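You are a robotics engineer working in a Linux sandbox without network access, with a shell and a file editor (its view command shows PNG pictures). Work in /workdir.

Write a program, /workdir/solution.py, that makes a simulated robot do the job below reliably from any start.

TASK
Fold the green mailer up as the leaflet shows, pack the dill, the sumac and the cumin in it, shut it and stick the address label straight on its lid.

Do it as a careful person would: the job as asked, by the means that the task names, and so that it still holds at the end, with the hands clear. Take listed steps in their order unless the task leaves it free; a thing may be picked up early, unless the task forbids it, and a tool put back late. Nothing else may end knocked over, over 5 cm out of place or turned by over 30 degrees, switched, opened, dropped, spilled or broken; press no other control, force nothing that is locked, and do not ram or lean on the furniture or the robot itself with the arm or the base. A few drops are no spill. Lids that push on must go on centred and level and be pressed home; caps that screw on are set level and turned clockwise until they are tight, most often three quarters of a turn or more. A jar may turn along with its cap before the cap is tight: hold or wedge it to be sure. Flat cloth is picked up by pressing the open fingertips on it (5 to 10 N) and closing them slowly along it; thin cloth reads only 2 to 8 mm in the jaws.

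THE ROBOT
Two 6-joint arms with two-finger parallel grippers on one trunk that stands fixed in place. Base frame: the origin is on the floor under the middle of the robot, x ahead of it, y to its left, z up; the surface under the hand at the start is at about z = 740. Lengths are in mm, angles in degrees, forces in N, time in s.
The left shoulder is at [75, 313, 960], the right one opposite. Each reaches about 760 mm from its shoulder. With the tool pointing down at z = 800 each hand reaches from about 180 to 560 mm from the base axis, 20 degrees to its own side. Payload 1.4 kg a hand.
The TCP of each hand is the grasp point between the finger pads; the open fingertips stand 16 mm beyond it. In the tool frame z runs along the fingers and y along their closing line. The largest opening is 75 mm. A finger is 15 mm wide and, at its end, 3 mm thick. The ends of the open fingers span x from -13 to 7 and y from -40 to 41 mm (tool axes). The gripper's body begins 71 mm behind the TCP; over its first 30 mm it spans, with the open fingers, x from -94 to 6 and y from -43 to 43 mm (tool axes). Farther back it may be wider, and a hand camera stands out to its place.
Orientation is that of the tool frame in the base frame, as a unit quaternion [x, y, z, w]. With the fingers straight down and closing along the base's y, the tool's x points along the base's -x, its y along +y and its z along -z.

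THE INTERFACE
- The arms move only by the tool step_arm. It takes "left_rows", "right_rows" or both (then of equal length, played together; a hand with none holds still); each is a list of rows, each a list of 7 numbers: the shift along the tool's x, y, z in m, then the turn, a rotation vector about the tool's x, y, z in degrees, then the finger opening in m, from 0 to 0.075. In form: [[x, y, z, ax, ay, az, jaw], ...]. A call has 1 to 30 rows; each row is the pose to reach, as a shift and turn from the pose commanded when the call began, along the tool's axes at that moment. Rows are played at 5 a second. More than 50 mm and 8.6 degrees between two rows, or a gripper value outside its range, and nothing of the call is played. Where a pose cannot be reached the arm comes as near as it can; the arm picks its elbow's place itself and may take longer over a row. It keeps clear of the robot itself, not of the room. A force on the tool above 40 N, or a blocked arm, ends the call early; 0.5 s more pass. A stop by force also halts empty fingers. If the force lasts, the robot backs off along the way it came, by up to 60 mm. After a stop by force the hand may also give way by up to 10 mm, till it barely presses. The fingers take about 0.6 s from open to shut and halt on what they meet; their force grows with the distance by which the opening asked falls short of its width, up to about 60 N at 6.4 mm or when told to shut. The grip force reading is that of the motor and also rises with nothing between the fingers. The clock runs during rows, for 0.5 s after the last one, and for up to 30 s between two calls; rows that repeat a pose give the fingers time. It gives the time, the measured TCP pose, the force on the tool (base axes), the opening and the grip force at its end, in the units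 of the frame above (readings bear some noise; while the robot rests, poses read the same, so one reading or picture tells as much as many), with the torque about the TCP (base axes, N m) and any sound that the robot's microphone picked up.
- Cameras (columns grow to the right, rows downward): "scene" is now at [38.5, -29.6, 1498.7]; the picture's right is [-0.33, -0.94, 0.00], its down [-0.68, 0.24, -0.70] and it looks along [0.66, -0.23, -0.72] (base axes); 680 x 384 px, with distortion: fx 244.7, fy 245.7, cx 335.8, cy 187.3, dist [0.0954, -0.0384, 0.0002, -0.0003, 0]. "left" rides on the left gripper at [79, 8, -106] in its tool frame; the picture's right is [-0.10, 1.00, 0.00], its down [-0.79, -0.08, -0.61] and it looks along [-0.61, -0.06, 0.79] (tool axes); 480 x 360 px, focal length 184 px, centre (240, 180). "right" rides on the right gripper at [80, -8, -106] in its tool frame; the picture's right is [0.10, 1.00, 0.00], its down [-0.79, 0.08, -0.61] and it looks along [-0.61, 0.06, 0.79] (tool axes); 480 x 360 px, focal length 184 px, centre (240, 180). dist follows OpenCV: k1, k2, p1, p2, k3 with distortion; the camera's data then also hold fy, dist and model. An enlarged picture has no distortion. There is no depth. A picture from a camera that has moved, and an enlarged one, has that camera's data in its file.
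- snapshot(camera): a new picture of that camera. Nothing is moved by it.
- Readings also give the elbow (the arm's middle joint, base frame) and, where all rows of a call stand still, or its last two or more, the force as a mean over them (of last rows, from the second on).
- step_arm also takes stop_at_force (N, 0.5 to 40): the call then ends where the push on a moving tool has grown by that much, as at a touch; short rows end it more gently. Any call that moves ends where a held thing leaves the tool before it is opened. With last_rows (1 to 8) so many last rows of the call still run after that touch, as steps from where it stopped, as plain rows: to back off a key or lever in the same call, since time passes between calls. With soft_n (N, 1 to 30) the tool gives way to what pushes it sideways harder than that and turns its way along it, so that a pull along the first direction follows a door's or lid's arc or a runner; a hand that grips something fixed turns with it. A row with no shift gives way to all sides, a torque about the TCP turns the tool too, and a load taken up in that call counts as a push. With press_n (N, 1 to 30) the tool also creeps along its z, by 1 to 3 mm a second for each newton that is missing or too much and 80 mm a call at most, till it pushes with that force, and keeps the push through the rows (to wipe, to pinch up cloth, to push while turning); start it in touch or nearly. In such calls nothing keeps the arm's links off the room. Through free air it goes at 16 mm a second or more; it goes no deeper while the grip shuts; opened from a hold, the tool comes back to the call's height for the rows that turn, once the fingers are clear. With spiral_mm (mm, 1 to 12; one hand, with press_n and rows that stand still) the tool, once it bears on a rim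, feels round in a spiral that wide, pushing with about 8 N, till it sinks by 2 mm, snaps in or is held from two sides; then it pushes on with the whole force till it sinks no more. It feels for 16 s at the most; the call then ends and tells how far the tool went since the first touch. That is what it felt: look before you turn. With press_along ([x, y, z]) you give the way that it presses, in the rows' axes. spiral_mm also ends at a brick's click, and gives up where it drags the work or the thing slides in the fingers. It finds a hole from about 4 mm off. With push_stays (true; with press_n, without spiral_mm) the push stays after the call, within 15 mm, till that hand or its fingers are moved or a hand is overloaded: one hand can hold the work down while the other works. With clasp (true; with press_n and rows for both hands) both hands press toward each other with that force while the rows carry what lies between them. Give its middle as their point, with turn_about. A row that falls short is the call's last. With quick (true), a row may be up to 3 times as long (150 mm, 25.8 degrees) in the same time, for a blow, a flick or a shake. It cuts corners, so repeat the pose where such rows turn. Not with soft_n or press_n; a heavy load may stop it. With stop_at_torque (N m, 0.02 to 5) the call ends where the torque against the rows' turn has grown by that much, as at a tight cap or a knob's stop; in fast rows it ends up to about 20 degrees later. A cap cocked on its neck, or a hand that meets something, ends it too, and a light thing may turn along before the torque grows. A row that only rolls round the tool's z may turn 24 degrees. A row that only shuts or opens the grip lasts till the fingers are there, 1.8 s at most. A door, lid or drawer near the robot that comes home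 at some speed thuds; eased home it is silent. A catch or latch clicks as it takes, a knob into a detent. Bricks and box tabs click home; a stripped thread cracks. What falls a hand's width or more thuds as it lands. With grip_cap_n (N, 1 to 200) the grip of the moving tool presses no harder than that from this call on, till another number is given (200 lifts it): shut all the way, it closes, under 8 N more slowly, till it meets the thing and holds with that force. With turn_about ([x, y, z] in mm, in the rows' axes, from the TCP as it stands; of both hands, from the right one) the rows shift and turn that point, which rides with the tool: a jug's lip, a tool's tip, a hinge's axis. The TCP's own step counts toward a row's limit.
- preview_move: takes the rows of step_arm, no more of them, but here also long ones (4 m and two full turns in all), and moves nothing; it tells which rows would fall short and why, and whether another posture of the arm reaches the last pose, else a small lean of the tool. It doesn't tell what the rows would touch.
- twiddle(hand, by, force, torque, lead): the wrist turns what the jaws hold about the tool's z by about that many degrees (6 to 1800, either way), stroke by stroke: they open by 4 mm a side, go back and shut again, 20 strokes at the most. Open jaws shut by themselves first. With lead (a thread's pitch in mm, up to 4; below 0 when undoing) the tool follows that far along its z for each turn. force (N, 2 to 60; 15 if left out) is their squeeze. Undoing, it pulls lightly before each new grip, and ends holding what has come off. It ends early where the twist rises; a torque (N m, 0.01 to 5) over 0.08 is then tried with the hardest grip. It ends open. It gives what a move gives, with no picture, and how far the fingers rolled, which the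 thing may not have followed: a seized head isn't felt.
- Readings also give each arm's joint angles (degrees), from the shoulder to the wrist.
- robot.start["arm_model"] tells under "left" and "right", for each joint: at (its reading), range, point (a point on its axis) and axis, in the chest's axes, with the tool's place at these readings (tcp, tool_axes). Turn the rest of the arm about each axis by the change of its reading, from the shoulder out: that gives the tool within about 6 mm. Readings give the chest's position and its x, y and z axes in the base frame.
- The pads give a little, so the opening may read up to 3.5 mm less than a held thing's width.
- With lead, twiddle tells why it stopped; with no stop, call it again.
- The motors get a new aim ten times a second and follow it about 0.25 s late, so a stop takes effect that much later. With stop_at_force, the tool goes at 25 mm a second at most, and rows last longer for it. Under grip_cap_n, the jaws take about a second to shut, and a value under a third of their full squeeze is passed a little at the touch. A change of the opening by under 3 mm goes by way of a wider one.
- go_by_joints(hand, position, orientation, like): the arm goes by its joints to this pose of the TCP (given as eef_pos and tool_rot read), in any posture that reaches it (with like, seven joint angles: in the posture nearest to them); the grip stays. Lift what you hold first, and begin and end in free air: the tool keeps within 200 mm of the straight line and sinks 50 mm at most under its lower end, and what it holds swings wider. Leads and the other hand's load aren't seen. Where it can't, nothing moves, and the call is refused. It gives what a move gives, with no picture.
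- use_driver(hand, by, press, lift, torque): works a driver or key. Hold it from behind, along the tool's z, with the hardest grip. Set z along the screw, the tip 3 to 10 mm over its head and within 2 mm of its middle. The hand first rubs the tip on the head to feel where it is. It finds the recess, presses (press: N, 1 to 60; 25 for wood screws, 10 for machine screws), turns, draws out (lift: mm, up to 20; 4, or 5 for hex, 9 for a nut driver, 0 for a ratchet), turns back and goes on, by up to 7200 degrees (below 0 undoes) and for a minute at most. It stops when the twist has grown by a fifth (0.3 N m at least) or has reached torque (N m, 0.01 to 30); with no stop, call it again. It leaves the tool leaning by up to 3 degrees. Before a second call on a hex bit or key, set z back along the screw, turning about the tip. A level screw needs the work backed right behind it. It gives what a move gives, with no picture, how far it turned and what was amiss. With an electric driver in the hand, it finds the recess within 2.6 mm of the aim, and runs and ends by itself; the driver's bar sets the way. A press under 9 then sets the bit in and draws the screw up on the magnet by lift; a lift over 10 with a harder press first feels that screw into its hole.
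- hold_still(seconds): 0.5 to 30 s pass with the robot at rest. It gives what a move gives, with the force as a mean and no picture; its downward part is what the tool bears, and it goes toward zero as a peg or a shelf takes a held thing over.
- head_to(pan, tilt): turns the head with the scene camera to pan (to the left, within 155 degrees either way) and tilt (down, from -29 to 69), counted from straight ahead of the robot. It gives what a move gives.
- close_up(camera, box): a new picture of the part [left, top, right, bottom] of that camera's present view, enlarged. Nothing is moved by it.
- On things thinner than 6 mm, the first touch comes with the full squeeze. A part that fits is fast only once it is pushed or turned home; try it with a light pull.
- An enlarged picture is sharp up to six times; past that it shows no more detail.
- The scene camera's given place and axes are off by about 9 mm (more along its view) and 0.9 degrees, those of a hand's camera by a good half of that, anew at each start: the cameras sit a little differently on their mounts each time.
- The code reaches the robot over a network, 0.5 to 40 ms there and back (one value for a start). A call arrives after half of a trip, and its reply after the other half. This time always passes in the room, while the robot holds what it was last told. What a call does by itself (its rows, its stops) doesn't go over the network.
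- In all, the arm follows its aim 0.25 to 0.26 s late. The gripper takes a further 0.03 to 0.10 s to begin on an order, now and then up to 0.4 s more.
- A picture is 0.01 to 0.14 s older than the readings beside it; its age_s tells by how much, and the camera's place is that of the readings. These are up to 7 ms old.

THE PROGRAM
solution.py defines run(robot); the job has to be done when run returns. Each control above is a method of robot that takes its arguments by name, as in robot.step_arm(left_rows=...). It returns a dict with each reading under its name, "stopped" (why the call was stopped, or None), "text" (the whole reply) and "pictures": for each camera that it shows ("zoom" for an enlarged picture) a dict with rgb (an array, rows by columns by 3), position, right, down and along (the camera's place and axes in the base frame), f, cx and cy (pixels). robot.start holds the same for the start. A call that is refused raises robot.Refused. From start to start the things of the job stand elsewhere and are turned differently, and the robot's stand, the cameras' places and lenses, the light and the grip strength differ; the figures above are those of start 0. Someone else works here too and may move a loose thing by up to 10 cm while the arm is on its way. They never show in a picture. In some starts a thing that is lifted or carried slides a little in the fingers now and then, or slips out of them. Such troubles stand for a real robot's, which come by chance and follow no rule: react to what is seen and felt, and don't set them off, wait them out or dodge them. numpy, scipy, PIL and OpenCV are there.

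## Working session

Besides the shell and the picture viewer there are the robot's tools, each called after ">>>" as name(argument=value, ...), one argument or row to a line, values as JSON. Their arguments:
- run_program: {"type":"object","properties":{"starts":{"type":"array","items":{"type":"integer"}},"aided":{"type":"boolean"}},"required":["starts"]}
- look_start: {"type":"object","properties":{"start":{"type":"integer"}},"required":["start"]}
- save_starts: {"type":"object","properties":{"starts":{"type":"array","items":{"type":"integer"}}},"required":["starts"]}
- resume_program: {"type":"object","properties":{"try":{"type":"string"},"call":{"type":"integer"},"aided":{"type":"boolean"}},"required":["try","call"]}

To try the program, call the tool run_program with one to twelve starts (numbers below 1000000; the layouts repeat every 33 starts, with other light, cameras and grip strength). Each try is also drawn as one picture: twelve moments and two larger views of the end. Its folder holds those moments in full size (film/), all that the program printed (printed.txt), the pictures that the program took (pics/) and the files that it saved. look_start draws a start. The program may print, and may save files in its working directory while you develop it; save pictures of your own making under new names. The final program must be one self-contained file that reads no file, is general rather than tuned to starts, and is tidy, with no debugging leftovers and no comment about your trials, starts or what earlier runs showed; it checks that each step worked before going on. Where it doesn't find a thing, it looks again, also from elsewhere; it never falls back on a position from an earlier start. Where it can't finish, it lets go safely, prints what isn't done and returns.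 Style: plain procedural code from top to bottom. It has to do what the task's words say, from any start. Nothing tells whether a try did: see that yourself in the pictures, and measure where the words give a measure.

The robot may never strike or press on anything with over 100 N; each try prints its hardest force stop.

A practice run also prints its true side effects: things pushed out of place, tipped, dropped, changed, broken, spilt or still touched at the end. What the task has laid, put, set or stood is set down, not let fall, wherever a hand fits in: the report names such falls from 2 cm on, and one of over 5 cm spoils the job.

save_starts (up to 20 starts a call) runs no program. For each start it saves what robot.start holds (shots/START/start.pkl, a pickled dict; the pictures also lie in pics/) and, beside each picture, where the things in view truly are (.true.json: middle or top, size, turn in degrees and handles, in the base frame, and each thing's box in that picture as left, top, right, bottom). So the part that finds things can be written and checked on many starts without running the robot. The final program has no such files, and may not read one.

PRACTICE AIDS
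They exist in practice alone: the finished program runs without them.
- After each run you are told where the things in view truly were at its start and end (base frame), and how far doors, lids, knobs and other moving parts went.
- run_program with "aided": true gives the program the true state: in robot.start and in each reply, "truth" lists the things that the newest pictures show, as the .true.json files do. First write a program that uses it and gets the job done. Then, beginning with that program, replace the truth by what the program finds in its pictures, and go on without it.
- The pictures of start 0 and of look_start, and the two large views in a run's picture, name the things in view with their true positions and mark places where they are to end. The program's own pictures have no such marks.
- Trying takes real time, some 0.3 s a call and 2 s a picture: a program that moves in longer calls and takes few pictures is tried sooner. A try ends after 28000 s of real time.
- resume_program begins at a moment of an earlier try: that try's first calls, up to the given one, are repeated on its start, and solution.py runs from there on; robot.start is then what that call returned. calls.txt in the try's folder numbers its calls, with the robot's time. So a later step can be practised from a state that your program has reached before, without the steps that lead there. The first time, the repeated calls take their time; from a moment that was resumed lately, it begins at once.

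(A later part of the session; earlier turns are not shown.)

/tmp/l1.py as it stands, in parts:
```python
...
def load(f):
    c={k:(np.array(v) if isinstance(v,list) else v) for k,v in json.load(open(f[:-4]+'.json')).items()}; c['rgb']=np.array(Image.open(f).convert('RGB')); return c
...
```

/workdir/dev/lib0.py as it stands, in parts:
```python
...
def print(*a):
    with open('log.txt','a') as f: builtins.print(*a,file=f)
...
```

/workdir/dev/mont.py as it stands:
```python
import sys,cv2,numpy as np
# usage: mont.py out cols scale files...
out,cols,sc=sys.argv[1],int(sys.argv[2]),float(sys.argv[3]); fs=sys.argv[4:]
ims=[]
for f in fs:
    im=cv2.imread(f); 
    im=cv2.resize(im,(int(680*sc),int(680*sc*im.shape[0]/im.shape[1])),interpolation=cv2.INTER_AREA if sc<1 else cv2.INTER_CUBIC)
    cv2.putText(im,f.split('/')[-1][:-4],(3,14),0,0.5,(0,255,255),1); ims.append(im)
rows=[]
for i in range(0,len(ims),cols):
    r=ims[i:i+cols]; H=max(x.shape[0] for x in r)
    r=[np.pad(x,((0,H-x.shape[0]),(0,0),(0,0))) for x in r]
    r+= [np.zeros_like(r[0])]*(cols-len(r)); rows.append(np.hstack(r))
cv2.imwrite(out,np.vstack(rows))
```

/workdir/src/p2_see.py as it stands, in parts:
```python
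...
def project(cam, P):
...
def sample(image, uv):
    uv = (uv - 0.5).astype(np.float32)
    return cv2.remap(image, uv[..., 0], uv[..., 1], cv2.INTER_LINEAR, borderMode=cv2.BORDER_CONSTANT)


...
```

```bash
cd /workdir && cat src/p2_see.py src/p3_box.py src/p3_things.py src/p4_ready.py
```

```text
# ---------------------------------------------------------------- cameras

def project(cam, P):
    d = np.asarray(P, float) - cam["position"]
    depth = np.maximum(d @ cam["along"], 1.0)
    a, b = d @ cam["right"] / depth, d @ cam["down"] / depth
    if "dist" in cam:
        k1, k2, p1, p2, k3 = cam["dist"]
        r = np.minimum(a * a + b * b, 2.5)
        g = 1 + k1 * r + k2 * r ** 2 + k3 * r ** 3
        a, b = a * g + 2 * p1 * a * b + p2 * (r + 2 * a * a), b * g + p1 * (r + 2 * b * b) + 2 * p2 * a * b
    return np.stack([cam["cx"] + cam["f"] * a, cam["cy"] + cam.get("fy", cam["f"]) * b], -1)


def sample(image, uv):
    uv = (uv - 0.5).astype(np.float32)
    return cv2.remap(image, uv[..., 0], uv[..., 1], cv2.INTER_LINEAR, borderMode=cv2.BORDER_CONSTANT)


def axes_of(cam):
    return np.column_stack([cam["right"], cam["down"], cam["along"]])


def placed(cam, position, axes):
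    return dict(cam, position=position, right=axes[:, 0], down=axes[:, 1], along=axes[:, 2])


def shifted(cam, x):
    return placed(cam, cam["position"] + x[:3], turn(*x[3:]) @ axes_of(cam))


def scene_view():
    S["wide"] = S["robot"].snapshot(camera="scene")["pictures"]["scene"]
    return shifted(S["wide"], S["head"])


def scene_zoom(P, radius):
    """An enlarged picture from the head of what lies within radius of the point P."""
    cam = shifted(S["wide"], S["head"])
    height, width = cam["rgb"].shape[:2]
    u, v = project(cam, P)
    down = min(height / 2, radius * cam["f"] / np.linalg.norm(P - cam["position"]))
    across = down * width / height
    u, v = np.clip(u, across, width - across), np.clip(v, down, height - down)
    reply = S["robot"].close_up(camera="scene", box=[int(u - across), int(v - down), int(u + across), int(v + down)])
    note_picture(reply)
    return shifted(reply["pictures"]["zoom"], S["head"])


def hand_view(hand):
    cam = S["robot"].snapshot(camera=hand)["pictures"][hand]
    return on_hand(hand, cam, joints(hand)), cam


def on_hand(hand, cam, q, cal=None):
    """The hand's camera where the calibration puts it."""
    cal = S["cal"][hand] if cal is None else cal
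    p, R = true_chain(hand, q, cal)[:2]
    offset, axes = S["mount"][hand]
    return placed(cam, p + R @ (offset + cal[12:15]), R @ turn(*cal[15:18]) @ axes)


def from_above(cam, z, scale):
    """The picture laid flat at height z: rows run along x and columns along y, from (100, -700) on."""
    x, y = np.meshgrid(np.arange(100, 900, scale), np.arange(-700, 700, scale), indexing="ij")
    return sample(cam["rgb"], project(cam, np.stack([x, y, np.full_like(x, z)], -1).astype(float))).astype(np.float32)


def greenness(rgb):
    return (rgb[..., 1] - rgb[..., 0]) / (rgb[..., 1] + rgb[..., 0] + 10)


def across_rim(cam, image, P, N, s):
    """Samples the image across a rim, at s pixels outward from its points P, whose outward normals are N.

    Gives the points' pixels, the rim's normals in the picture, the samples and which points are in view.
    """
    uv = project(cam, P)
    along = project(cam, P + np.cross(UP, N)) - uv
    normal = along[:, ::-1] * [1, -1] / (np.linalg.norm(along, axis=1)[:, None] + 1e-9)
    normal *= np.sign(((project(cam, P + N) - uv) * normal).sum(1))[:, None]
    seen = (uv > 6).all(1) & (uv < np.array(image.shape[1::-1]) - 6).all(1) & ((P - cam["position"]) @ cam["along"] > 30)
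    return uv, normal, sample(image, uv[:, None] + s[None, :, None] * normal[:, None]), seen


def fit_rim(cam, image, rim, x, spread, reaches):
    """Fits x, so that the points of rim(x) lie where the image, scaled from 0 to 1, falls off outward.

    Gives x and the share of the rim that agrees.
    """
    x = guess = np.array(x, float)
    for reach in reaches:
        s = np.arange(-reach - 2, reach + 2.1, 0.5)
        uv, normal, profile, seen = across_rim(cam, image, *rim(x), s)
        fall = cv2.blur(profile[:, :-6] - profile[:, 6:], (3, 1))
        best = (fall * (1 - 0.5 * np.abs(s[3:-3]) / (reach + 1))).argmax(1)
        ok = seen & (fall[np.arange(len(uv)), best] > 0.2)
        if ok.sum() < 10:
            return x, 0
        found = uv + s[3:-3][best, None] * normal

        def misfit(x):
            return ((project(cam, rim(x)[0]) - found) * normal).sum(1)[ok]

        x = least_squares(lambda x: np.r_[misfit(x), (x - guess) / spread / 2], x, loss="cauchy", f_scale=max(0.5, reach / 6)).x
    return x, (np.abs(misfit(x)) < 1.2).sum() / len(uv)


def rectangle(width, depth, count=12):
    """Points along the rim of a rectangle and their outward normals."""
    t, half = np.linspace(-0.92, 0.92, count)[:, None], np.array([width, depth, 0]) / 2
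    sides = np.array([(1, 0, 0), (0, 1, 0), (-1, 0, 0), (0, -1, 0)], float)
    return np.vstack([(n + t * cross(UP, n)) * half for n in sides]), np.repeat(sides, count, 0)


def best_match(mask, polygon, yaws, border, scale=4):
    """Where a flat shape fits the mask best, as (x, y, yaw), and how well; a border around it should be empty."""
    half = int(np.linalg.norm(polygon, axis=1).max() + border) // scale + 2
    mask, best = cv2.copyMakeBorder(mask.astype(np.float32), *[half] * 4, cv2.BORDER_CONSTANT), (None, -np.inf)
    for yaw in yaws:
        shape = np.zeros((2 * half + 1, 2 * half + 1), np.float32)
        corners = (polygon @ turn(0, 0, yaw).T)[:, 1::-1] / scale + half
        cv2.fillPoly(shape, [np.round(corners * 16).astype(np.int32)], 1, shift=4)
        weights = (2 * shape - cv2.dilate(shape, np.ones((2 * border // scale + 1,) * 2))) / shape.sum()
        _, share, _, (column, row) = cv2.minMaxLoc(cv2.matchTemplate(mask, weights, cv2.TM_CCORR))
        if share > best[1]:
            best = np.array([100.0 + scale * row, -700 + scale * column, yaw]), share
    return best


# ---------------------------------------------------------------- the flat blank

CARD = 2.8
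HALF_OUTLINE = [
    [(0, -87.5), (5.5, -89), (9.5, -93), (11, -98.5), (89.5, -98.5), (89.5, -96.5), (106, -96), (131, -81),
     (131, -52.5), (127.5, -49)],
    [(131, -47.7), (145.7, -47.7), (145.7, -43.5), (202.5, -40.5), (202.5, -12)],
    [(202.5, 12), (202.5, 40.5), (145.7, 43.5), (145.7, 47.7), (131, 47.7)],
    [(127.5, 49), (131, 52.5), (131, 81.5), (106, 96.5), (96, 96.7)],
    [(94, 104.5), (100, 108), (112, 119), (125, 139), (125, 166), (82.5, 181), (82.5, 188)],
    [(77, 189), (77, 213), (75.3, 221.5), (70.7, 228.3), (64, 232.8), (56, 234.5), (0, 234.5)]]


def blank_polygon():
    half = np.array([p for part in HALF_OUTLINE for p in part], float)
    both = np.vstack([half, half[::-1] * [-1, 1]])
    return np.c_[both, np.zeros(len(both))]


def blank_outline():
    """Points along the blank's rim and their outward normals."""
    points, normals = [], []
    for part in HALF_OUTLINE:
        for a, b in zip(np.array(part[:-1], float), np.array(part[1:], float)):
            count, d = int(np.linalg.norm(b - a) / 5), unit(b - a)
            for k in range(count):
                x, y = a + (b - a) * (k + 0.5) / count
                points += [(x, y, 0), (-x, y, 0)]
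                normals += [(d[1], -d[0], 0), (-d[1], -d[0], 0)]
    return np.array(points), np.array(normals)


def find_rim(cam, place, reach):
    """Looks for the blank's rim within reach pixels of where it is expected.

    Gives the rim points (box frame) that were found, their pixels and the rim's normals in the picture.
    """
    P, N = blank_outline()
    P[:, 2] = np.where(((to_box(cam["position"], place) - P) * N).sum(1) > 0, 0, CARD)
    s = np.arange(-reach - 5, reach + 5.1, 0.5)
    uv, normal, profile, seen = across_rim(cam, cam["rgb"].astype(np.float32), to_world(P, place), N @ frame(place)[1].T, s)
    red, green = profile[..., 0], greenness(profile)
    lit = profile[..., 1] > 45
    if lit.sum() < 200:
        return P[:0], uv[:0], normal[:0]
    table, card = np.percentile(green[lit], [15, 85])
    k = np.arange(10, len(s) - 10)
    fits = (np.maximum(green[:, k - 6], green[:, k - 10]) > table + 0.55 * (card - table))
    fits &= (green[:, k + 5] < table + 0.3 * (card - table)) & (red[:, k + 5] > 1.3 * red[:, k - 6])
    score = (red[:, k + 2] - red[:, k - 2]) * fits
    best, i = (score * (1 - 0.5 * np.abs(s[k]) / (reach + 1))).argmax(1), np.arange(len(P))
    near = k[best][:, None] + np.arange(-3, 4)
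    weight = np.maximum(red[i[:, None], near + 1] - red[i[:, None], near - 1], 0) ** 2 + 1e-6
    found = uv + ((weight * s[near]).sum(1) / weight.sum(1))[:, None] * normal
    ok = seen & (score[i, best] > 8)
    return P[ok], found[ok], normal[ok]


def fit_camera(cam, place, reaches):
    """The camera's shift and turn that lay the blank's rim on the picture, and how many points agree."""
    x, agree = np.zeros(6), 0
    for reach in reaches:
        P, found, normal = find_rim(shifted(cam, x), place, reach)
        if len(P) < 20:
            return x, 0

        def misfit(x):
            return ((project(shifted(cam, x), to_world(P, place)) - found) * normal).sum(1)

        prior = np.array([0.03, 0.03, 0.03, 0.1, 0.1, 0.1]) * reach / 25
        x = least_squares(lambda x: np.r_[misfit(x), x * prior], x, loss="cauchy", f_scale=max(0.4, reach / 6)).x
        agree = (np.abs(misfit(x)) < 1).sum()
    return x, agree


def fit_blank(cam, place, reaches):
    """The place of the flat blank near a guess, and how many rim points agree."""
    place, agree = np.array(place, float), 0
    for reach in reaches:
        P, found, normal = find_rim(cam, place, reach)
        if len(P) < 20:
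            return place, 0

        def misfit(x):
            return ((project(cam, to_world(P, x)) - found) * normal).sum(1)

        place = least_squares(misfit, place, loss="cauchy", f_scale=max(0.4, reach / 6)).x
        agree = (np.abs(misfit(place)) < 1).sum()
    return place, agree


def search_blank(cam):
    """The rough place of the flat blank anywhere on the table, and the share of it that looks green."""
    top = from_above(cam, TABLE, 4)
    green = greenness(top)
    table = np.median(green[top[..., 1] > 60])
    return best_match((green > table + 0.16) & (top[..., 1] > 30), blank_polygon(), range(-180, 180, 4), 16)


def find_table_edge(cam, near):
    """The table's front edge as x = a + b y, from the step in brightness on the robot's side of the place near."""
    x, y = np.meshgrid(np.arange(150, near[0] - 40, 1.0), np.arange(-280, 281, 10.0) + near[1])
    rgb = sample(cam["rgb"].astype(np.float32), project(cam, np.stack([x, y, np.full_like(x, TABLE)], -1)))
    bright = np.log(cv2.blur(rgb[..., 0], (3, 1)) + 10)
    rise = np.clip(bright[:, 6:] - bright[:, :-6], 0, 0.5) * (bright[:, 6:] > np.percentile(bright[:, -30:], 60) - 0.5)
    best = (-1, None)
    for slope in np.arange(-0.3, 0.301, 0.004):
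        columns = np.arange(rise.shape[1]) + np.round(slope * (y[:, :1] - near[1])).astype(int)
        inside = (columns >= 0) & (columns < rise.shape[1])
        score = (np.take_along_axis(rise, np.clip(columns, 0, rise.shape[1] - 1), 1) * inside).mean(0)
        score = np.convolve(score, [0.2] * 5, "same")
        if score.max() > best[0]:
            best = score.max(), np.array([153 + score.argmax() - slope * near[1], slope])
    return best[1], best[0]


# ---------------------------------------------------------------- calibration of an arm

def fingertips(hand, shots):
    """The pixels of the two open fingertips in the hand's camera."""
    image = np.percentile([cam["rgb"][..., 1] for cam, _, _ in shots], 75, axis=0).astype(np.float32)
    cam, tips = placed(shots[0][0], *S["mount"][hand]), []
    for y in (-38.5, 38.5):
        guess = project(cam, [5, y, TIP])
        along = unit(guess - project(cam, [0, y, 0]))
        across = np.array([-along[1], along[0]])
        s, t = np.meshgrid(np.arange(-30, 22, 0.25), np.arange(-24, 24, 0.25), indexing="ij")
        patch = sample(image, guess + s[..., None] * along + t[..., None] * across)
        dark = patch < (np.percentile(patch[:40], 15) + np.percentile(patch[-60:], 30)) / 2
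        labels = cv2.connectedComponents(dark.astype(np.uint8))[1]
        finger = labels == np.bincount(labels[:8][dark[:8]], minlength=2).argmax()
        end = np.nonzero(finger.sum(1) >= 8)[0].max()
        tips.append(guess + s[end, 0] * along + t[0][finger[end - 4]].mean() * across)
    return np.array(tips)


def fit_arm(hand, shots, tips=None):
    """Fits the arm's calibration to where the blank shows its camera to have been. Gives each shot's misfit."""
    spread = np.r_[[3] * 6, 12, 12, 4, [1] * 3, [4] * 3, [0.5] * 3, [0.4] * 3]
    usual = np.r_[np.zeros(18), 0.4, 0, 0]
    offset, axes = S["mount"][hand]

    def misfits(cal):
        out = []
        for cam, q, seen in shots:
            guess = on_hand(hand, cam, q, cal)
            spin = turn_of(axes_of(seen) @ axes_of(guess).T)
            slip = seen["position"] + 150 * seen["along"] - guess["position"] - 150 * guess["along"]
            out.append(np.r_[slip, 4 * spin])
        return np.array(out)

    def residuals(cal):
        out = np.r_[(misfits(cal) * weights[:, None]).ravel(), 0.7 * (cal - usual) / spread]
        if tips is None:
            return out
        cam = placed(shots[0][0], offset + cal[12:15], turn(*cal[15:18]) @ axes)
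        return np.r_[out, 3 * (project(cam, [[5.8, -38.5, 15.3], [5.8, 38.5, 15.3]]) - tips).ravel()]

    cal, weights = S["cal"][hand], np.ones(len(shots))
    for _ in range(2 if tips is None else 5):
        r = residuals(cal)
        J = np.array([(residuals(cal + 0.01 * e) - r) / 0.01 for e in np.eye(len(cal))]).T
        cal = cal - np.linalg.lstsq(J, r, rcond=None)[0]
        weights = 1 / np.sqrt(1 + (misfits(cal) ** 2).sum(1) / 9)
    S["cal"][hand] = cal
    return np.linalg.norm(misfits(cal), axis=1)


# ---------------------------------------------------------------- the mailer's panels

# For each panel: the panel that it hangs on, a point of the crease in the flat blank, and the crease's direction.
CREASES = {"front": ("base", (0, -46.5), (-1, 0, 0)), "back": ("base", (0, 46.5), (1, 0, 0)),
           "lid": ("back", (0, 99), (1, 0, 0)), "tuck": ("lid", (0, 188), (1, 0, 0))}
for _hand, _side in ((LEFT, -1), (RIGHT, 1)):
    for _name, _parent, _x in (("front ear", "front", 89.5), ("back ear", "back", 89.5), ("outer", "base", 93),
                               ("top", _hand + " outer", 145.7), ("inner", _hand + " top", 152.8), ("wing", "lid", 81.7)):
        CREASES[_hand + " " + _name] = (_parent, (_side * _x, 0), (0, -_side, 0))


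def panel(fold, name):
    """Shift and turn that take a panel from the flat blank to where these crease angles put it."""
    if name == "base":
        return np.zeros(3), np.eye(3)
    parent, (x, y), axis = CREASES[name]
    p, R = panel(fold, parent)
    Q, o = turn(*np.multiply(axis, fold.get(name, 0))), np.array([x, y, CARD / 2])
    return p + R @ (o - Q @ o), R @ Q


def on(fold, name, P):
    p, R = panel(fold, name)
    return p + np.asarray(P, float) @ R.T


# ---------------------------------------------------------------- finding the label

FEEDER = 75.0  # the label's height over the table
LABEL = np.array([(25, 35, 0), (-25, 35, 0), (-25, -35, 0), (25, -35, 0)], float)


def paper(cam, P, size):
    """How much like white paper each pixel is near the point P, with print up to size across wiped out."""
    pixels = size * cam["f"] / np.linalg.norm(P - cam["position"])
    light = cv2.GaussianBlur(cam["rgb"].astype(np.float32).min(2), (0, 0), 0.6)
    light = cv2.morphologyEx(light, cv2.MORPH_CLOSE, np.ones((int(pixels) | 1,) * 2))
    white = np.percentile(sample(light, project(cam, P + rectangle(24, 24)[0])[None]), 70)
    return np.clip(light / (white + 1), 0, 1)


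def label_rim(x):
    """The label's rim on the feeder, for x = (x, y, yaw, height)."""
    P, N = rectangle(50, 70)
    return to_world(P + x[3] * UP, x), N @ frame(x)[1].T


def search_label(cam):
    """The rough place of the white label on the front of its dark feeder, and how well that fits."""
    light = from_above(cam, TABLE + FEEDER, 2).min(2)
    light = np.clip(cv2.morphologyEx(light, cv2.MORPH_CLOSE, np.ones((3, 3))) / np.percentile(light[50:250], 80), 0, 1)
    return best_match(light - 0.25, LABEL, range(-140, -39, 5), 12, 2)


def see_label():
    """The label's place on its feeder as (x, y, yaw, height), seen from the head."""
    place, share = search_label(scene_view())
    zoom = scene_zoom(to_world([0, 0, FEEDER], place), 70)
    x, agree = fit_rim(zoom, paper(zoom, to_world([0, 0, FEEDER], place), 3), label_rim, [*place, FEEDER], [20, 20, 20, 0.01], (16, 8, 3))
    if agree < 0.5:
        raise Trouble("the label was not found")
    return x


# ---------------------------------------------------------------- getting ready

SIDE = {LEFT: -1, RIGHT: 1}
SQUARE = turn(0, 0, -90)
SURVEY = [(0, 10, 0, 60, 30, 120), (-45, 20, -10, 40, -10, 90), (-90, 0, -15, 0, 0, 70), (-130, 15, -10, -50, 0, 80),
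          (-90, 45, 0, 30, 10, 90), (-90, 55, -10, -40, 60, 90), (-45, 0, -30, 0, 40, 80), (0, 0, -35, 40, 20, 80),
          (0, 35, 0, 120, 40, 80), (20, 20, -20, 100, 120, 70), (50, 15, 0, 60, 80, 80), (0, 0, 15, 40, -40, 70)]


def own_axes(hand, camera, lean_out=0, lean_y=0):
    """Tool axes in the box frame, given as for the right hand and mirrored for the left."""
    return grip_axes(camera if hand == RIGHT else 180 - camera, SIDE[hand] * lean_out, lean_y)


def parked(hand, jaw=75):
    return np.array([290, -SIDE[hand] * 400, 930.0]), SQUARE @ own_axes(hand, -40), jaw, np.zeros(3)


def settle(hand):
    """Sends the arm by its joints to its aim, so that the commanded pose is known exactly."""
    p, R = command(hand, S["aim"][hand])
    S["reply"] = S["robot"].go_by_joints(hand=hand, position=p.tolist(),
                                         orientation=Rotation.from_matrix(R).as_quat().tolist())
    S["sent"][hand] = p, R


def wake_up():
    start = S["robot"].start
    S.update(reply=start, head=np.zeros(6), box=np.array([400, 0, -90.0]),
             model={}, cal={}, mount={}, sent={}, aim={}, q={}, lead={}, bias={}, fold={})
    for hand in HANDS:
        S["model"][hand] = arm_model(start, hand)
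        S["cal"][hand] = np.r_[np.zeros(18), 0.4, 0, 0]
        (p, R), cam = reading(hand), start["pictures"][hand]
        S["mount"][hand] = R.T @ (cam["position"] - p), R.T @ axes_of(cam)
        take_over(hand, 75)
    S["reply"] = S["robot"].head_to(pan=0, tilt=62)
    move(step=45, left=[parked(LEFT)], right=[parked(RIGHT)])
    for hand in HANDS:
        settle(hand)


def find_flat_blank():
    cam = scene_view()
    place, share = search_blank(cam)
    if share < 0.4:
        raise Trouble("the flat mailer was not found")
    S["box"] = fit_blank(cam, place, (8, 4, 3))[0]
    zoom = scene_zoom(to_world([0, 60, 0]), 200)
    S["box"] = fit_blank(zoom, S["box"], (20, 10, 5, 3))[0]
    return zoom


def survey():
    """Finds the blank, and sets the head's camera right by the blank's known size."""
    zoom = find_flat_blank()
    S["head"] = S["head"] + fit_camera(zoom, S["box"], (6, 4, 3))[0]
    S["edge"] = find_table_edge(shifted(S["wide"], S["head"]), S["box"])[0]
    note_frame()


def calibration_shot(hand, shots):
    cam, raw = hand_view(hand)
    x, agree = fit_camera(cam, S["box"], (40, 25, 12, 6, 3, 3) if len(shots) < 4 else (18, 10, 5, 3))
    if agree > 60:
        shots.append((raw, joints(hand), shifted(cam, x)))
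        fit_arm(hand, shots)


def finish_calibration(hand, shots):
    misfit = fit_arm(hand, shots, fingertips(hand, shots))
    log(hand, len(misfit), misfit.mean(), misfit.max(), S["cal"][hand][12:15])


def calibrate_arms():
    """Each hand looks at the blank from many sides, which shows where its readings are off."""
    middle = np.array([np.clip(S["box"][0], 385, 430), np.clip(S["box"][1], -60, 60), -90])
    for hand in HANDS:
        shots = []
        for camera, lean_out, lean_y, x, y, z in SURVEY:
            aim = pose([SIDE[hand] * x, y, z], own_axes(hand, camera, lean_out, lean_y), 75, place=middle)
            if solve(hand, aim[0], aim[1], S["q"][hand])[1] < 1:
                move(step=45, **{hand: [aim, aim]})
                calibration_shot(hand, shots)
        finish_calibration(hand, shots)
        move(step=45, **{hand: [parked(hand)]})
```

```bash
cd /workdir && cat src/aids.py dev/build.py dev/chk.py dev/vis.py dev/st.py
```

```text
# ---------------------------------------------------------------- practice aids (not in the final program)
import pickle, base64, zlib, builtins, time as _time
np.set_printoptions(precision=1, suppress=True, linewidth=220)
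DEV = dict(calls=0, truth={}, t0=_time.process_time())


def log(*a):
    with open('log.txt', 'a') as f:
        builtins.print(*[round(float(x), 1) if isinstance(x, (float, np.floating)) else x for x in a], file=f)


class Counted:
    def __init__(self, robot):
        self.r = robot; self.start = robot.start; self.Refused = robot.Refused
        self.keep(robot.start)

    def keep(self, reply):
        t = reply.get('truth')
        if t:
            t = t['things'] if isinstance(t, dict) else t
            DEV['fresh'] = {x['name'] for x in t}
            DEV['truth'].update({x['name']: x for x in t})

    def __getattr__(self, name):
        def call(**k):
            try:
                reply = getattr(self.r, name)(**k)
            except self.Refused as e:
                log('REFUSED', name, str(e)[:200]); raise
            DEV['calls'] += 1
            self.keep(reply)
            for line in reply.get('text', '').split('\n'):
                if name in ('step_arm', 'hold_still') and line and not line.startswith(('clock', 'left_', 'right_', 'chest', 'head', 'left joints', 'right joints', 'stops so far', 'truth')):
                    log('  #%d TEXT' % DEV['calls'], line[:200])
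            return reply
        return call


def note_miss(hand, tip, q, miss):
    if miss > 12 or miss > 1.5 and DEV.get('lastmiss') != DEV['calls']:
        DEV['lastmiss'] = DEV['calls']
        log('UNREACH', hand, to_box(tip), q, miss)


def note_reply(reply):
    if reply['stopped']:
        log('  #%d STOPPED' % DEV['calls'], reply['stopped'])


def note_picture(reply):
    pass


def short(name):
    n = name.replace('green mailer ', '')
    return {'lid': 'lid', 'tuck flap': 'tuck', 'left lid wing': 'lwg', 'right lid wing': 'rwg'}.get(n) or ''.join(w[0] for w in n.split())


def true_angles():
    return {short(k): v['now'] for k, v in DEV['truth'].items() if 'now' in v}


def true_box():
    m = DEV['truth'].get('green mailer')
    return m and np.array([*m['centre'][:2], m['yaw']])


def fmt(v, d=0):
    return '[' + ' '.join('%g' % (round(float(x), d) + 0) for x in v) + ']'


def angs(tag=''):
    m = DEV['truth'].get('green mailer')
    if not m or 'dev_frame' not in S:
        return
    off = true_place() - S['box']; last = DEV.setdefault('last', {}); out = []
    for k, v in true_angles().items():
        if abs(v - last.get(k, 0)) > 1.4:
            last[k] = v; out.append('%s=%.0f' % (k, v))
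    off = np.r_[turn(0, 0, -S['box'][2])[:2, :2] @ off[:2], off[2]]
    if np.abs(true_place() - last.get('box', 0)).max() > 2.5:
        last['box'] = true_place(); out.append('box' + fmt(true_place()))
    if np.abs(off).max() > 1.6: out.append('off' + fmt(off))
    if m['tilt'] > 1 or m['centre'][2] > 742.5: out.append('z%g tilt%g' % (m['centre'][2] - 741, m['tilt']))
    if out: log('    ', tag, *out)


def rq(tag, *hands):
    B = frame(S['box'])[1]; out = []
    for h in hands:
        tip, R = where(h); aim = S['aim'][h]; rot = B.T @ turn_of(R @ aim[1].T)
        out += [h[0].upper() + fmt(to_box(tip)), 'e' + fmt(B.T @ (tip - aim[0])), 'F' + fmt(B.T @ force(h))]
        if np.abs(rot).max() > 2: out.append('r' + fmt(rot))
        if opening(h) > 0.5: out.append('op%.1f g%.0f' % (opening(h), S['reply'][h + '_grip_force']))
    log('#%d t%.0f' % (DEV['calls'], S['reply']['clock']), tag, *out)
    angs()


def see(*names):
    """Small zooms that make the truth of these panels fresh."""
    mid = {'front': (0, -72), 'back': (0, 72), 'lid': (0, 143), 'tuck': (0, 210), 'front ear': (108, -72), 'back ear': (108, 72), 'wing': (100, 145), 'outer': (120, 0), 'top': (149, 0), 'inner': (178, 0)}
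    for n in names:
        x, y = mid[n.replace('left ', '').replace('right ', '')]
        scene_zoom(to_world(on(S['fold'], n, [-x if 'left' in n else x, y, 0])), 65)
    locate(); angs()


def peek(P=(0, 20, 40), radius=110):
    scene_zoom(to_world(P), radius); angs()


def hpeek(hand):
    S['robot'].snapshot(camera=hand)


def mark(name):
    state = {k: v for k, v in S.items() if k != 'robot'}
    if 'wide' in state: state['wide'] = dict(state['wide'], rgb=np.zeros_like(state['wide']['rgb']))
    state['reply'] = {k: v for k, v in state['reply'].items() if k not in ('pictures', 'truth', 'text')}
    pickle.dump((DEV['calls'], base64.b64encode(zlib.compress(pickle.dumps((state, DEV['truth'])))).decode()), open('mark_%s.pkl' % name, 'wb'))
    log('=== MARK', name, DEV['calls'], 't%.0f' % S['reply']['clock'])


def dev_run(robot, stages, resume=None):
    if resume:
        DEV['calls'] = resume[0]
        state, DEV['truth'] = pickle.loads(zlib.decompress(base64.b64decode(resume[1])))
        DEV['fresh'] = set()
        S.update(state)
    S['robot'] = Counted(robot)
    try:
        for stage in stages:
            stage()
            mark(stage.__name__)
    except Trouble as t:
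        log('TROUBLE', t); angs(); peek()
    except Exception:
        import traceback; log(traceback.format_exc()[-900:])


def note_frame():
    t = true_box()
    if t is not None:
        S['dev_frame'] = (t, S['box'].copy())
    log('frame', S['box'], 'true', t, 'head', S['head'], 'edge', S['edge'][0], S['edge'][1] * 57)


def mine(P):
    t, m = S['dev_frame']
    return to_world(to_box(P, t), m)


def true_place():
    t = true_box()
    return np.r_[mine([t[0], t[1], TABLE])[:2], t[2] - S['dev_frame'][0][2] + S['dev_frame'][1][2]]


LONG = {'fw': 'front', 'bw': 'back', 'lid': 'lid', 'tuck': 'tuck'}
for _h in HANDS:
    for _a, _b in (('fe', 'front ear'), ('be', 'back ear'), ('ow', 'outer'), ('wt', 'top'), ('iw', 'inner'), ('wg', 'wing')):
        LONG[_h[0] + _a] = _h + ' ' + _b


def collect(tag, before=None):
    data = dict(tag=tag, call=DEV['calls'], before=before, box=S['box'], fold=dict(S['fold']), truth=dict(DEV['truth']), fresh=DEV['fresh'],
                q={h: joints(h) for h in HANDS}, jaw={h: opening(h) for h in HANDS}, aim=dict(S['aim']))
    pickle.dump(data, open('c_%03d.pkl' % DEV['calls'], 'wb'))


def held_label_error(slope, gap):
    t = DEV['truth']['address label']
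    c = to_box(mine(np.array(t['centre'])))
    return np.clip([c[0] - SPOT[0], c[1] + 35 * cos(t['tilt']) - SPOT[1] - 35, wrap(t['yaw'] - true_box()[2])], -15, 15)


def locate():
    if 'dev_frame' in S:
        import sys
        before = S['box'], dict(S['fold'])
        scene_view()
        S['box'] = true_place()
        S['fold'].update({LONG[k]: v for k, v in true_angles().items()})
        P = np.vstack([on(S['fold'], n, [p]) for n, p in (('tuck', (0, 234, 0)), ('lid', (0, 188, 0)), ('front', (0, -98, 0)), ('left inner', (-150, 0, 0)), ('right inner', (150, 0, 0)), ('base', (0, -46, 0)))])
        cam = shifted(S['wide'], S['head']); uv = project(cam, to_world(P))
        mid = to_world((P.max(0) + P.min(0)) / 2)
        scene_zoom(mid, max(115, 1.15 * np.abs(uv[:, 1] - project(cam, mid)[1]).max() * np.linalg.norm(mid - cam['position']) / cam['f'] + 20))
        collect(sys._getframe(1).f_code.co_name, before)
        S['box'] = true_place()
        S['fold'].update({LONG[k]: v for k, v in true_angles().items()})


def find_tins():
    if 'wide' in S and 'dev_frame' in S: scene_view(); collect('tins')
    return {n: mine(np.array(DEV['truth'][n]['centre']) - [0, 0, 11]) for n in TINS}


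def find_label():
    t = DEV['truth']['address label']
    return np.r_[mine(np.array(t['centre']))[:2], t['yaw'] - S['dev_frame'][0][2] + S['dev_frame'][1][2], FEEDER]


def log_label():
    t = DEV['truth']['address label']
    log('     label', fmt(to_box(mine(np.array(t['centre'])))), 'yaw', t['yaw'] - true_box()[2], 'tilt', t['tilt'], 'z', fmt(np.array(t['foot_top_z']) - 740), {k: v for k, v in t.items() if k not in ('name', 'centre', 'size', 'yaw', 'tilt', 'foot_top_z', 'box')} or '')
"""build.py stage1,stage2,... [run folder prefix:mark]  -> solution.py (dev build)"""
import sys,glob,pickle,py_compile,os
os.chdir('/workdir')
src=''.join(open(f).read() for f in sorted(glob.glob('src/p[0-8]*.py')))+open('src/aids.py').read()
if os.path.exists('src/x.py'): src+='\n\n'+open('src/x.py').read()
res=None
if len(sys.argv)>2:
    d,m=sys.argv[2].split(':'); d=sorted(glob.glob('runs/%s*'%d))[-1]; res=pickle.load(open('%s/mark_%s.pkl'%(d,m),'rb'))
    print('resume try',d.split('/')[1],'call',res[0])
st=sys.argv[1]
if '..' in st or st=='all':
    ns={}; exec(src,ns); names=[f.__name__ for f in ns['STEPS']]
    out=[]
    for s in st.split(','):
        if s=='all': out+=names
        elif '..' in s:
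            a,b=s.split('..'); out+=names[names.index(a) if a else 0:names.index(b)+1 if b else None]
        else: out.append(s)
    st=','.join(out)
src+='\n\ndef run(robot):\n    dev_run(robot, [%s], %r)\n'%(st,res)
open('solution.py','w').write(src); py_compile.compile('solution.py'); os.system('date')
"""offline checks with the real code base: exec this file"""
import sys,pickle,glob,builtins
sys.path.insert(0,'/workdir/dev')
import geo
for f in sorted(glob.glob('/workdir/src/p[0-8]*.py'))+['/workdir/src/aids.py']: exec(open(f).read())
log=print
def note_miss(*a): pass
_st=pickle.load(open('/workdir/shots/27/start.pkl','rb'))
S.update(reply=_st,model={h:arm_model(_st,h) for h in HANDS},cal={h:np.r_[np.zeros(18),.4,0,0] for h in HANDS},box=np.array([372,20,-90.]),fold={},edge=np.array([270,0.]))
SHORT={v:k for k,v in LONG.items()}
def ik(h,aim):
    best=None; d=aim[0]-S['model'][h]['point'][0]; a=np.degrees(np.arctan2(d[1],d[0]))
    for j6 in(0,-80,80):
        q,e=solve(h,aim[0],aim[1],np.array([a,40,90,45,90,j6]))
        if best is None or e<best[1]: best=(q,e)
        if e<.2: break
    return best
def caps(h,q):
    P,Q,p,ax=true_chain(h,q); w=P+Q@[-44,0,-110]; s=np.sign((p[5]-p[4])@ax[4]) or 1
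    return [('fore',p[2],p[3],38),('wrist',p[3],p[4],45),('yawm',p[4]-ax[4]*30,p[4]+ax[4]*80*s,35),('roll',p[5],w,34),('camc',P+Q@[-20,0,-125],P+Q@[88,0,-118],24),('bodyc',P+Q@[-70,0,-90],P+Q@[-20,0,-90],40)]
def segpts(a,b): return a+np.linspace(0,1,10)[:,None]*(b-a)
def cardpts(A):
    out={}
    for k,(p,R) in geo.panel_poses(A).items():
        V=geo.BP[k][::2]; out[k]=p+np.vstack([segpts(a,b) for a in V for b in V])@R.T
    return out
def check(fold,lim=18,show=None,**aims):
    A={SHORT.get(k,k):v for k,v in fold.items()}; B=frame(S['box'])[1]
    H={h[0].upper():(to_box(a[0]),B.T@a[1],a[2]) for h,a in aims.items()}
    D=geo.dists(A,H,lim); seen={}
    for x,a,b in D: seen.setdefault((a[0],a[1:4] in('tip',),b[0] if b[0] in 'LR' else b),'%s-%s %.0f'%(a,b,x))
    out=list(seen.values()); C={}; CP=cardpts(A)
    for h,a in aims.items():
        q,e=ik(h,a); C[h]=caps(h,q)
        if e>1: out.append('%s IK %.0f %s'%(h,e,q.round(0)))
        for n,u,v,r in C[h]:
            P=segpts(u,v); g=np.linalg.norm(np.maximum(np.c_[P[:,0]-160,np.abs(P[:,1])-440,P[:,2]-880],0),axis=1).min()-r
            if g<12: out.append('%s-platform %.0f'%(h[0]+n,g))
            if n in('camc','bodyc'): continue
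            g=min((np.linalg.norm(to_box(P)[:,None]-V,axis=2).min()-r,k) for k,V in CP.items())
            if g[0]<lim+12: out.append('%s-%s %.0f'%(h[0]+n,g[1],g[0]))
    if len(C)==2:
        g=min((np.linalg.norm(segpts(a[1],a[2])[:,None]-segpts(b[1],b[2]),axis=2).min()-a[3]-b[3],a[0],b[0]) for a in C[LEFT] for b in C[RIGHT])
        if g[0]<40: out.append('arms %.0f %s %s'%g)
    if show is not None: show.append(geo.draw(A,H))
    return ', '.join(out)
exec(open('/workdir/dev/chk.py').read())
import json
from PIL import Image
def load(f):
    c={k:(np.array(v) if isinstance(v,list) else v) for k,v in json.load(open(f[:-4]+'.json')).items()}; c['rgb']=np.array(Image.open(f).convert('RGB')); return c
def state(run,mark):
    st,tr=pickle.loads(zlib.decompress(base64.b64decode(pickle.load(open('/workdir/runs/%s/mark_%s.pkl'%(run,mark),'rb'))[1]))); S.update(st); DEV['truth']=tr
"""st.py run stage[..stage] [starts] : log of those stages"""
import re,sys,glob
run=sys.argv[1]; a,_,b=sys.argv[2].partition('..'); b=b or a; W=int(__import__('os').environ.get('W',200))
for d in sorted(glob.glob('/workdir/runs/%s_*'%run)):
    if len(sys.argv)>3 and d.split('start')[1] not in sys.argv[3:]: continue
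    s=open(d+'/log.txt').read()
    parts=re.split(r'=== MARK (\w+) (\d+) t\d+\n',s); names=parts[1::3]; bodies=parts[0::3]; calls=['0']+parts[2::3]
    src=open(d+'/solution.py').read(); order=re.findall(r'\w+',src[src.rindex('dev_run(robot, [')+15:].split(']')[0])
    if a=='last': i=j=len(bodies)-1
    elif a not in order or order.index(a)>=len(bodies): continue
    else: i,j=order.index(a),order.index(b) if b in order else 99
    t=''.join(bodies[i:j+1]); t=re.sub(r'\n {4,}',' | ',t); t=re.sub(r' +',' ',t).replace('[ ','[').replace(' ]',']'); t=re.sub(r'(\d)\.(?=[ \]])',r'\1',t)
    t=re.sub(r'op2\.\d g5\d|\| off\[[-0-9 ]*\]| t\d+(?= )','',t).replace('  ',' ')
    print('##',d.split('_')[-1],order[i] if i<len(order) else 'end','from',calls[i]); print('\n'.join(l[:W] for l in t.strip().split('\n')))
```

```bash
cd /workdir && python3 dev/mont.py /tmp/m.png 3 0.75 runs/058_start3/pics/{110,113,116,121,127}_zoom.png; W=220 python3 dev/st.py 058 raise_lid..crease_front 3 27 19; ls runs/058_start29/pics | sed -n '150,200p' | grep png | tr '\n' ' '
```

```text
## start19 raise_lid from 71
#75 tipped R[25 -90 -3] e[0 0 1] F[0 -1 4] | fw=-2 box[279 15 -90] off[0 -4 0] z24 tilt19
#81 pinned L[-68 199 18] e[-2 2 -4] F[1 4 -3] R[55 7 4] e[5 -1 -2] F[-1 1 18] | fw=0 bw=8 lid=5 box[283 11 -93]
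 #82 TEXT the right forearm leant on something, up to 9 N
 #83 TEXT the right forearm leant on something, up to 9 N
#83 peak L[-56 77 147] e[-4 10 -7] F[-4 7 -2] r[3 2 0] R[59 6 4] e[8 -1 -2] F[3 -2 18] | bw=75 lid=9 box[282 8 -93] off[3 -1 0] 
 #86 TEXT the right forearm leant on something, up to 9 N
#89 raised L[-152 187 65] e[1 -2 2] F[1 -2 0] R[74 -4 67] e[2 1 1] F[0 -1 -2] | bw=39 lid=1
dragged [-27.7 -2.5 -0.1]
dragged [-0.7 -0.5 -0.1]
#100 off L[-128 10 63] e[-1 -1 -1] F[1 0 -3] R[124 13 64] e[1 -2 0] F[1 0 -2] | box[371 14 -90]
#102 pressed L[-24 127 4] e[1 -1 -1] F[-2 -4 10] | bw=36 box[382 14 -90] off[0 11 0] z28 tilt36 z28 tilt36
#106 gripped L[-24 126 4] e[1 -2 -2] F[-2 -2 10] R[37 -41 76] e[-3 4 1] F[-4 -1 3] op2.0 g60 | fw=19 off[0 10 0] z28 tilt36 z28 tilt36
#109 down R[37 -47 25] e[-3 3 0] F[2 -2 2] op2.0 g60 | fw=78 bw=38 box[377 13 -91] off[1 6 -1]
#111 over R[37 -33 23] e[-3 5 -1] F[-1 -1 12] op2.0 g60 | fw=109 off[1 6 -1] 
#116 let R[40 -64 68] e[-1 0 0] F[1 1 -1] op60.1 g0 | fw=60 box[371 11 -90]
#118 pinned L[-36 14 2] e[-1 -2 -3] F[0 2 19] R[27 -90 24] e[-3 1 1] F[0 0 1]
#120 creased L[-36 14 2] e[-1 -2 -3] F[0 0 18] R[30 -22 28] e[0 -5 -2] F[1 -6 6] | fw=136 lfe=-4 rfe=-4
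#125 let L[-187 -6 116] e[-1 -2 1] F[-1 0 -2] R[150 -49 128] e[1 -1 0] F[-1 3 0] | fw=79 lfe=-1 rfe=-1
## start27 raise_lid from 69
#71 tipped R[23 -88 -4] e[-2 2 1] F[1 -1 4] | fw=-2 box[338 16 -90] off[0 -6 0] z27 tilt22
#77 pinned L[-66 200 20] e[0 3 -3] F[-2 5 -2] R[53 7 4] e[2 -1 -2] F[1 0 19] | bw=8 fw=0 lid=6 box[344 12 -93]
 #78 TEXT the right forearm leant on something, up to 9 N
 #79 TEXT the right forearm leant on something, up to 9 N
#79 peak L[-57 78 146] e[-5 11 -8] F[-4 8 -3] r[4 2 0] R[55 7 4] e[4 -1 -2] F[4 -3 22] | bw=74 lid=9 tuck=-3 box[341 9 -91] off[3 -3 2] z2 tilt1 z2 tilt1 z2 tilt1
 #82 TEXT the right forearm leant on something, up to 8 N
#85 raised L[-150 191 65] e[0 -3 2] F[1 -7 2] R[73 -4 65] e[1 0 0] F[-3 2 -1] | bw=38 lid=1 tuck=0
dragged [-18 -3.2 -1.4]
dragged [-2 -1.3 -0.4]
#96 off L[-126 0 64] e[0 -4 0] F[1 3 -2] R[126 2 63] e[2 -4 0] F[-1 0 -2] | box[370 14 -90]
#98 pressed L[-25 127 4] e[0 -1 -1] F[-2 -5 10] | bw=36 box[380 14 -90] off[0 10 0] z29 tilt36 z29 tilt36
#102 gripped L[-25 127 4] e[0 -1 -1] F[-1 -3 9] R[36 -43 74] e[-4 4 1] F[2 -2 3] | fw=19 off[-1 9 0] z28 tilt36 z28 tilt36
#105 down R[38 -48 25] e[-2 3 0] F[3 -2 3] | fw=77 box[376 13 -90] off[1 6 0] z2 tilt1
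#107 over R[37 -35 22] e[-3 4 -2] F[1 -3 10] | fw=109 off[0 5 -1] 
#112 let R[41 -60 68] e[-2 0 0] F[-2 2 -2] op60.1 g0 | fw=61 box[366 13 -90]
#114 pinned L[-37 14 1] e[-2 -2 -4] F[-1 0 18] R[28 -90 24] e[-2 1 1] F[0 0 1]
#116 creased L[-37 14 1] e[-2 -2 -4] F[-1 -1 19] R[31 -22 29] e[1 -5 -2] F[1 -5 6] | rfe=-2 lfe=-2 fw=136
#121 let L[-186 -5 115] e[-1 0 1] F[1 1 -2] R[152 -51 129] e[2 -2 0] F[-2 2 0] | fw=78
## start3 raise_lid from 66
#70 tipped R[23 -89 -2] e[-2 1 2] F[1 -1 4] | fw=-2 off[0 -2 0] z18 tilt14
#76 pinned L[-72 198 20] e[0 2 -3] F[-1 3 -2] R[54 6 4] e[6 -3 -2] F[0 -1 14] | fw=0 bw=7 lid=5 box[268 10 -93]
 #77 TEXT the right forearm leant on something, up to 10 N
 #78 TEXT the right forearm leant on something, up to 10 N
#78 peak L[-57 79 147] e[-5 13 -7] F[-3 7 -3] r[4 2 0] R[57 5 4] e[10 -4 -2] F[4 -1 20] | bw=75 lid=8 tuck=-2 box[267 6 -93] off[4 -1 0] z2 tilt1 z2 tilt1 z2 tilt1
 #81 TEXT the right forearm leant on something, up to 9 N
#84 raised L[-160 189 66] e[-5 -1 2] F[0 -1 2] R[70 -2 68] e[0 1 2] F[-2 0 0] | bw=38 lid=1 tuck=0
dragged [-27.1 -7 -0.5]
dragged [-0.2 1.2 -0.5]
#95 off L[-126 8 65] e[1 -1 1] F[-1 1 -2] R[124 9 64] e[1 -1 0] F[0 0 -2] | box[372 42 -90]
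#97 pressed L[-26 128 4] e[-1 0 -1] F[0 -5 7] | bw=35 box[381 43 -90] off[0 9 0] z28 tilt36 z28 tilt36
#101 gripped L[-26 127 4] e[-1 -1 -1] F[0 -3 8] R[37 -41 75] e[-3 5 1] F[4 -3 4] | fw=17 bw=37 off[-1 10 0] z29 tilt37 z29 tilt37
#104 down R[39 -47 25] e[-1 4 0] F[2 -2 4] | fw=76 bw=5 box[378 42 -90] off[0 6 0] z2 tilt2
#106 over R[37 -33 21] e[-3 5 -3] F[0 -2 8] | fw=108 bw=3 off[-2 6 0] 
#111 let R[42 -63 69] e[-2 0 1] F[-1 1 -2] op60.0 g0 | fw=61 bw=13 box[371 42 -90] z10 tilt12
#113 pinned L[-37 16 1] e[-2 0 -4] F[0 3 16] R[27 -87 24] e[-3 4 1] F[0 0 2] | lid=-1
#115 creased L[-37 17 1] e[-2 1 -4] F[-1 1 15] R[32 -22 30] e[2 -4 -1] F[2 -7 5] | rfe=-3 fw=136 lfe=-3
#120 let L[-184 -6 117] e[1 -1 2] F[0 1 -2] R[152 -51 128] e[2 -2 0] F[-3 3 0] | rfe=-1 fw=78 lfe=-1 z11 tilt13
186_zoom.png 190_zoom.png 193_scene.png 194_zoom.png 197_scene.png 198_zoom.png 202_scene.png 203_zoom.png 206_zoom.png 210_zoom.png 213_scene.png 214_zoom.png 220_zoom.png 223_zoom.png 227_scene.png 228_zoom.png 234_zoom.png 235_scene.png 236_zoom.png 238_zoom.png 239_scene.png 240_zoom.png 243_zoom.png 244_scene.png 245_zoom.png 247_zoom.png 
```

View /tmp/m.png

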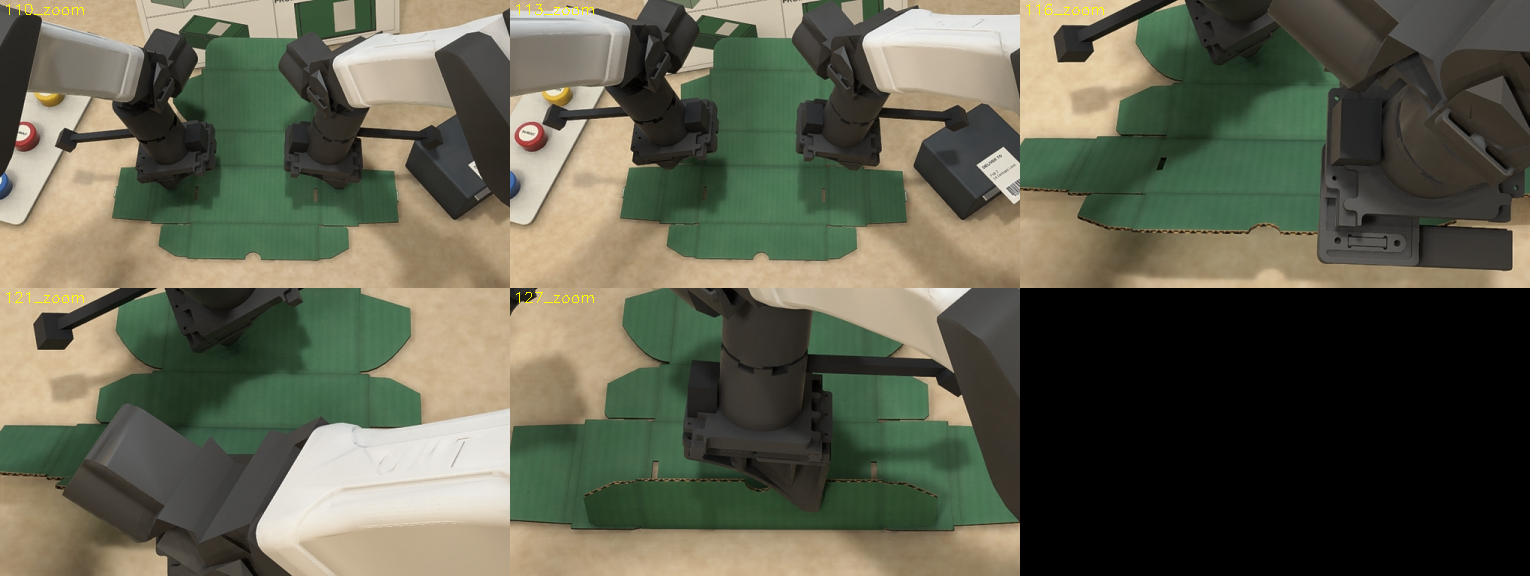

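```bash
cd /workdir && python3 - <<'E'
import pickle,numpy as np
L=pickle.load(open('dev/layouts.pkl','rb'))
k=list(L.keys())[0] if isinstance(L,dict) else 0
print(type(L), L[k].keys(), list(L[k]['T'].keys()))
for i in range(33):
    T=L[i]['T']; lf=[v for n,v in T.items() if 'leaf' in n]
    print(i, np.round(L[i]['place']), round(L[i]['edge'][0]), [(x['centre'],x['size'],x['yaw'],x.get('tilt')) for x in lf])
E
python3 dev/mont.py /tmp/m.png 3 0.75 runs/058_start29/pics/{186,190,194,198,203,206}_zoom.png
```

```text
<class 'dict'> dict_keys(['place', 'edge', 'T']) ['green mailer', 'dill', 'green mailer inside', 'sumac', 'cumin', 'address label', 'green mailer front wall', 'green mailer right front ear', 'green mailer right outer wall', 'green mailer left front ear', 'green mailer right wall top', 'green mailer right inner wall', 'green mailer left outer wall', 'green mailer back wall', 'green mailer right back ear', 'green mailer left wall top']
0 [472.  -2. -79.] 327 []
1 [415.   1. -64.] 260 []
2 [452.  48. -96.] 306 []
3 [336.  95. -74.] 200 []
4 [ 406.  -50. -122.] 254 []
5 [ 457.  -36. -120.] 322 []
6 [372.  68. -97.] 215 []
7 [402.  -9. -94.] 268 []
8 [ 390.   27. -102.] 274 []
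9 [484. -56. -73.] 352 []
10 [ 415.  108. -115.] 267 []
11 [ 463. -112. -114.] 309 []
12 [463. 112. -87.] 317 []
13 [477. -70. -75.] 361 []
14 [464. -53. -83.] 325 []
15 [482.  13. -87.] 357 []
16 [419. -71. -68.] 265 []
17 [392.  -9. -99.] 274 []
18 [ 470.  -54. -122.] 328 []
19 [365. -44. -89.] 215 []
20 [ 469.   16. -126.] 309 []
21 [365. -27. -81.] 216 []
22 [349. -31. -88.] 224 []
23 [456. -11. -63.] 303 []
24 [351. -79. -71.] 206 []
25 [454.  94. -85.] 306 []
26 [467.  72. -79.] 328 []
27 [412.  40. -95.] 272 []
28 [459.   6. -76.] 308 []
29 [ 489. -116.  -79.] 351 []
30 [367.   7. -97.] 205 []
31 [471.  36. -81.] 314 []
32 [ 445.   21. -105.] 302 []
```

View /workdir/shots/3/pics/000_scene.png

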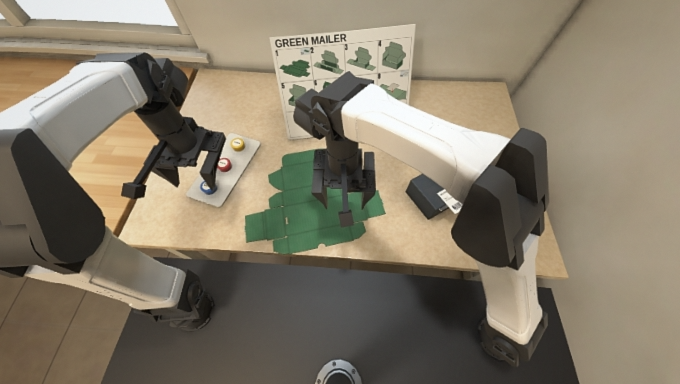

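```bash
cd /workdir && cat > /tmp/a.py <<'E'
exec(open('/workdir/dev/vis.py').read())
ims=[]
for n in (3,19,24,30,27,13):
    fs=sorted(glob.glob('runs/058_start%d/pics/*_scene.png'%n))
    cam=load(fs[1])
    x,y=np.meshgrid(np.arange(850,150,-1.5),np.arange(450,-450,-1.5),indexing='ij')
    im=sample(cam['rgb'],project(cam,np.stack([x,y,np.full_like(x,740)],-1))).copy()
    for X in (400,500,600,700,800):
        r=int((850-X)/1.5); im[r,::6]=(255,0,0); cv2.putText(im,str(X),(2,r),0,.4,(255,0,0))
    cv2.putText(im,str(n),(560,20),0,.6,(255,255,0),2)
    ims.append(im)
Image.fromarray(np.vstack([np.hstack(ims[:3]),np.hstack(ims[3:])])).save('/tmp/m2.png')
E
python3 /tmp/a.py
```

```text
(no output)
```

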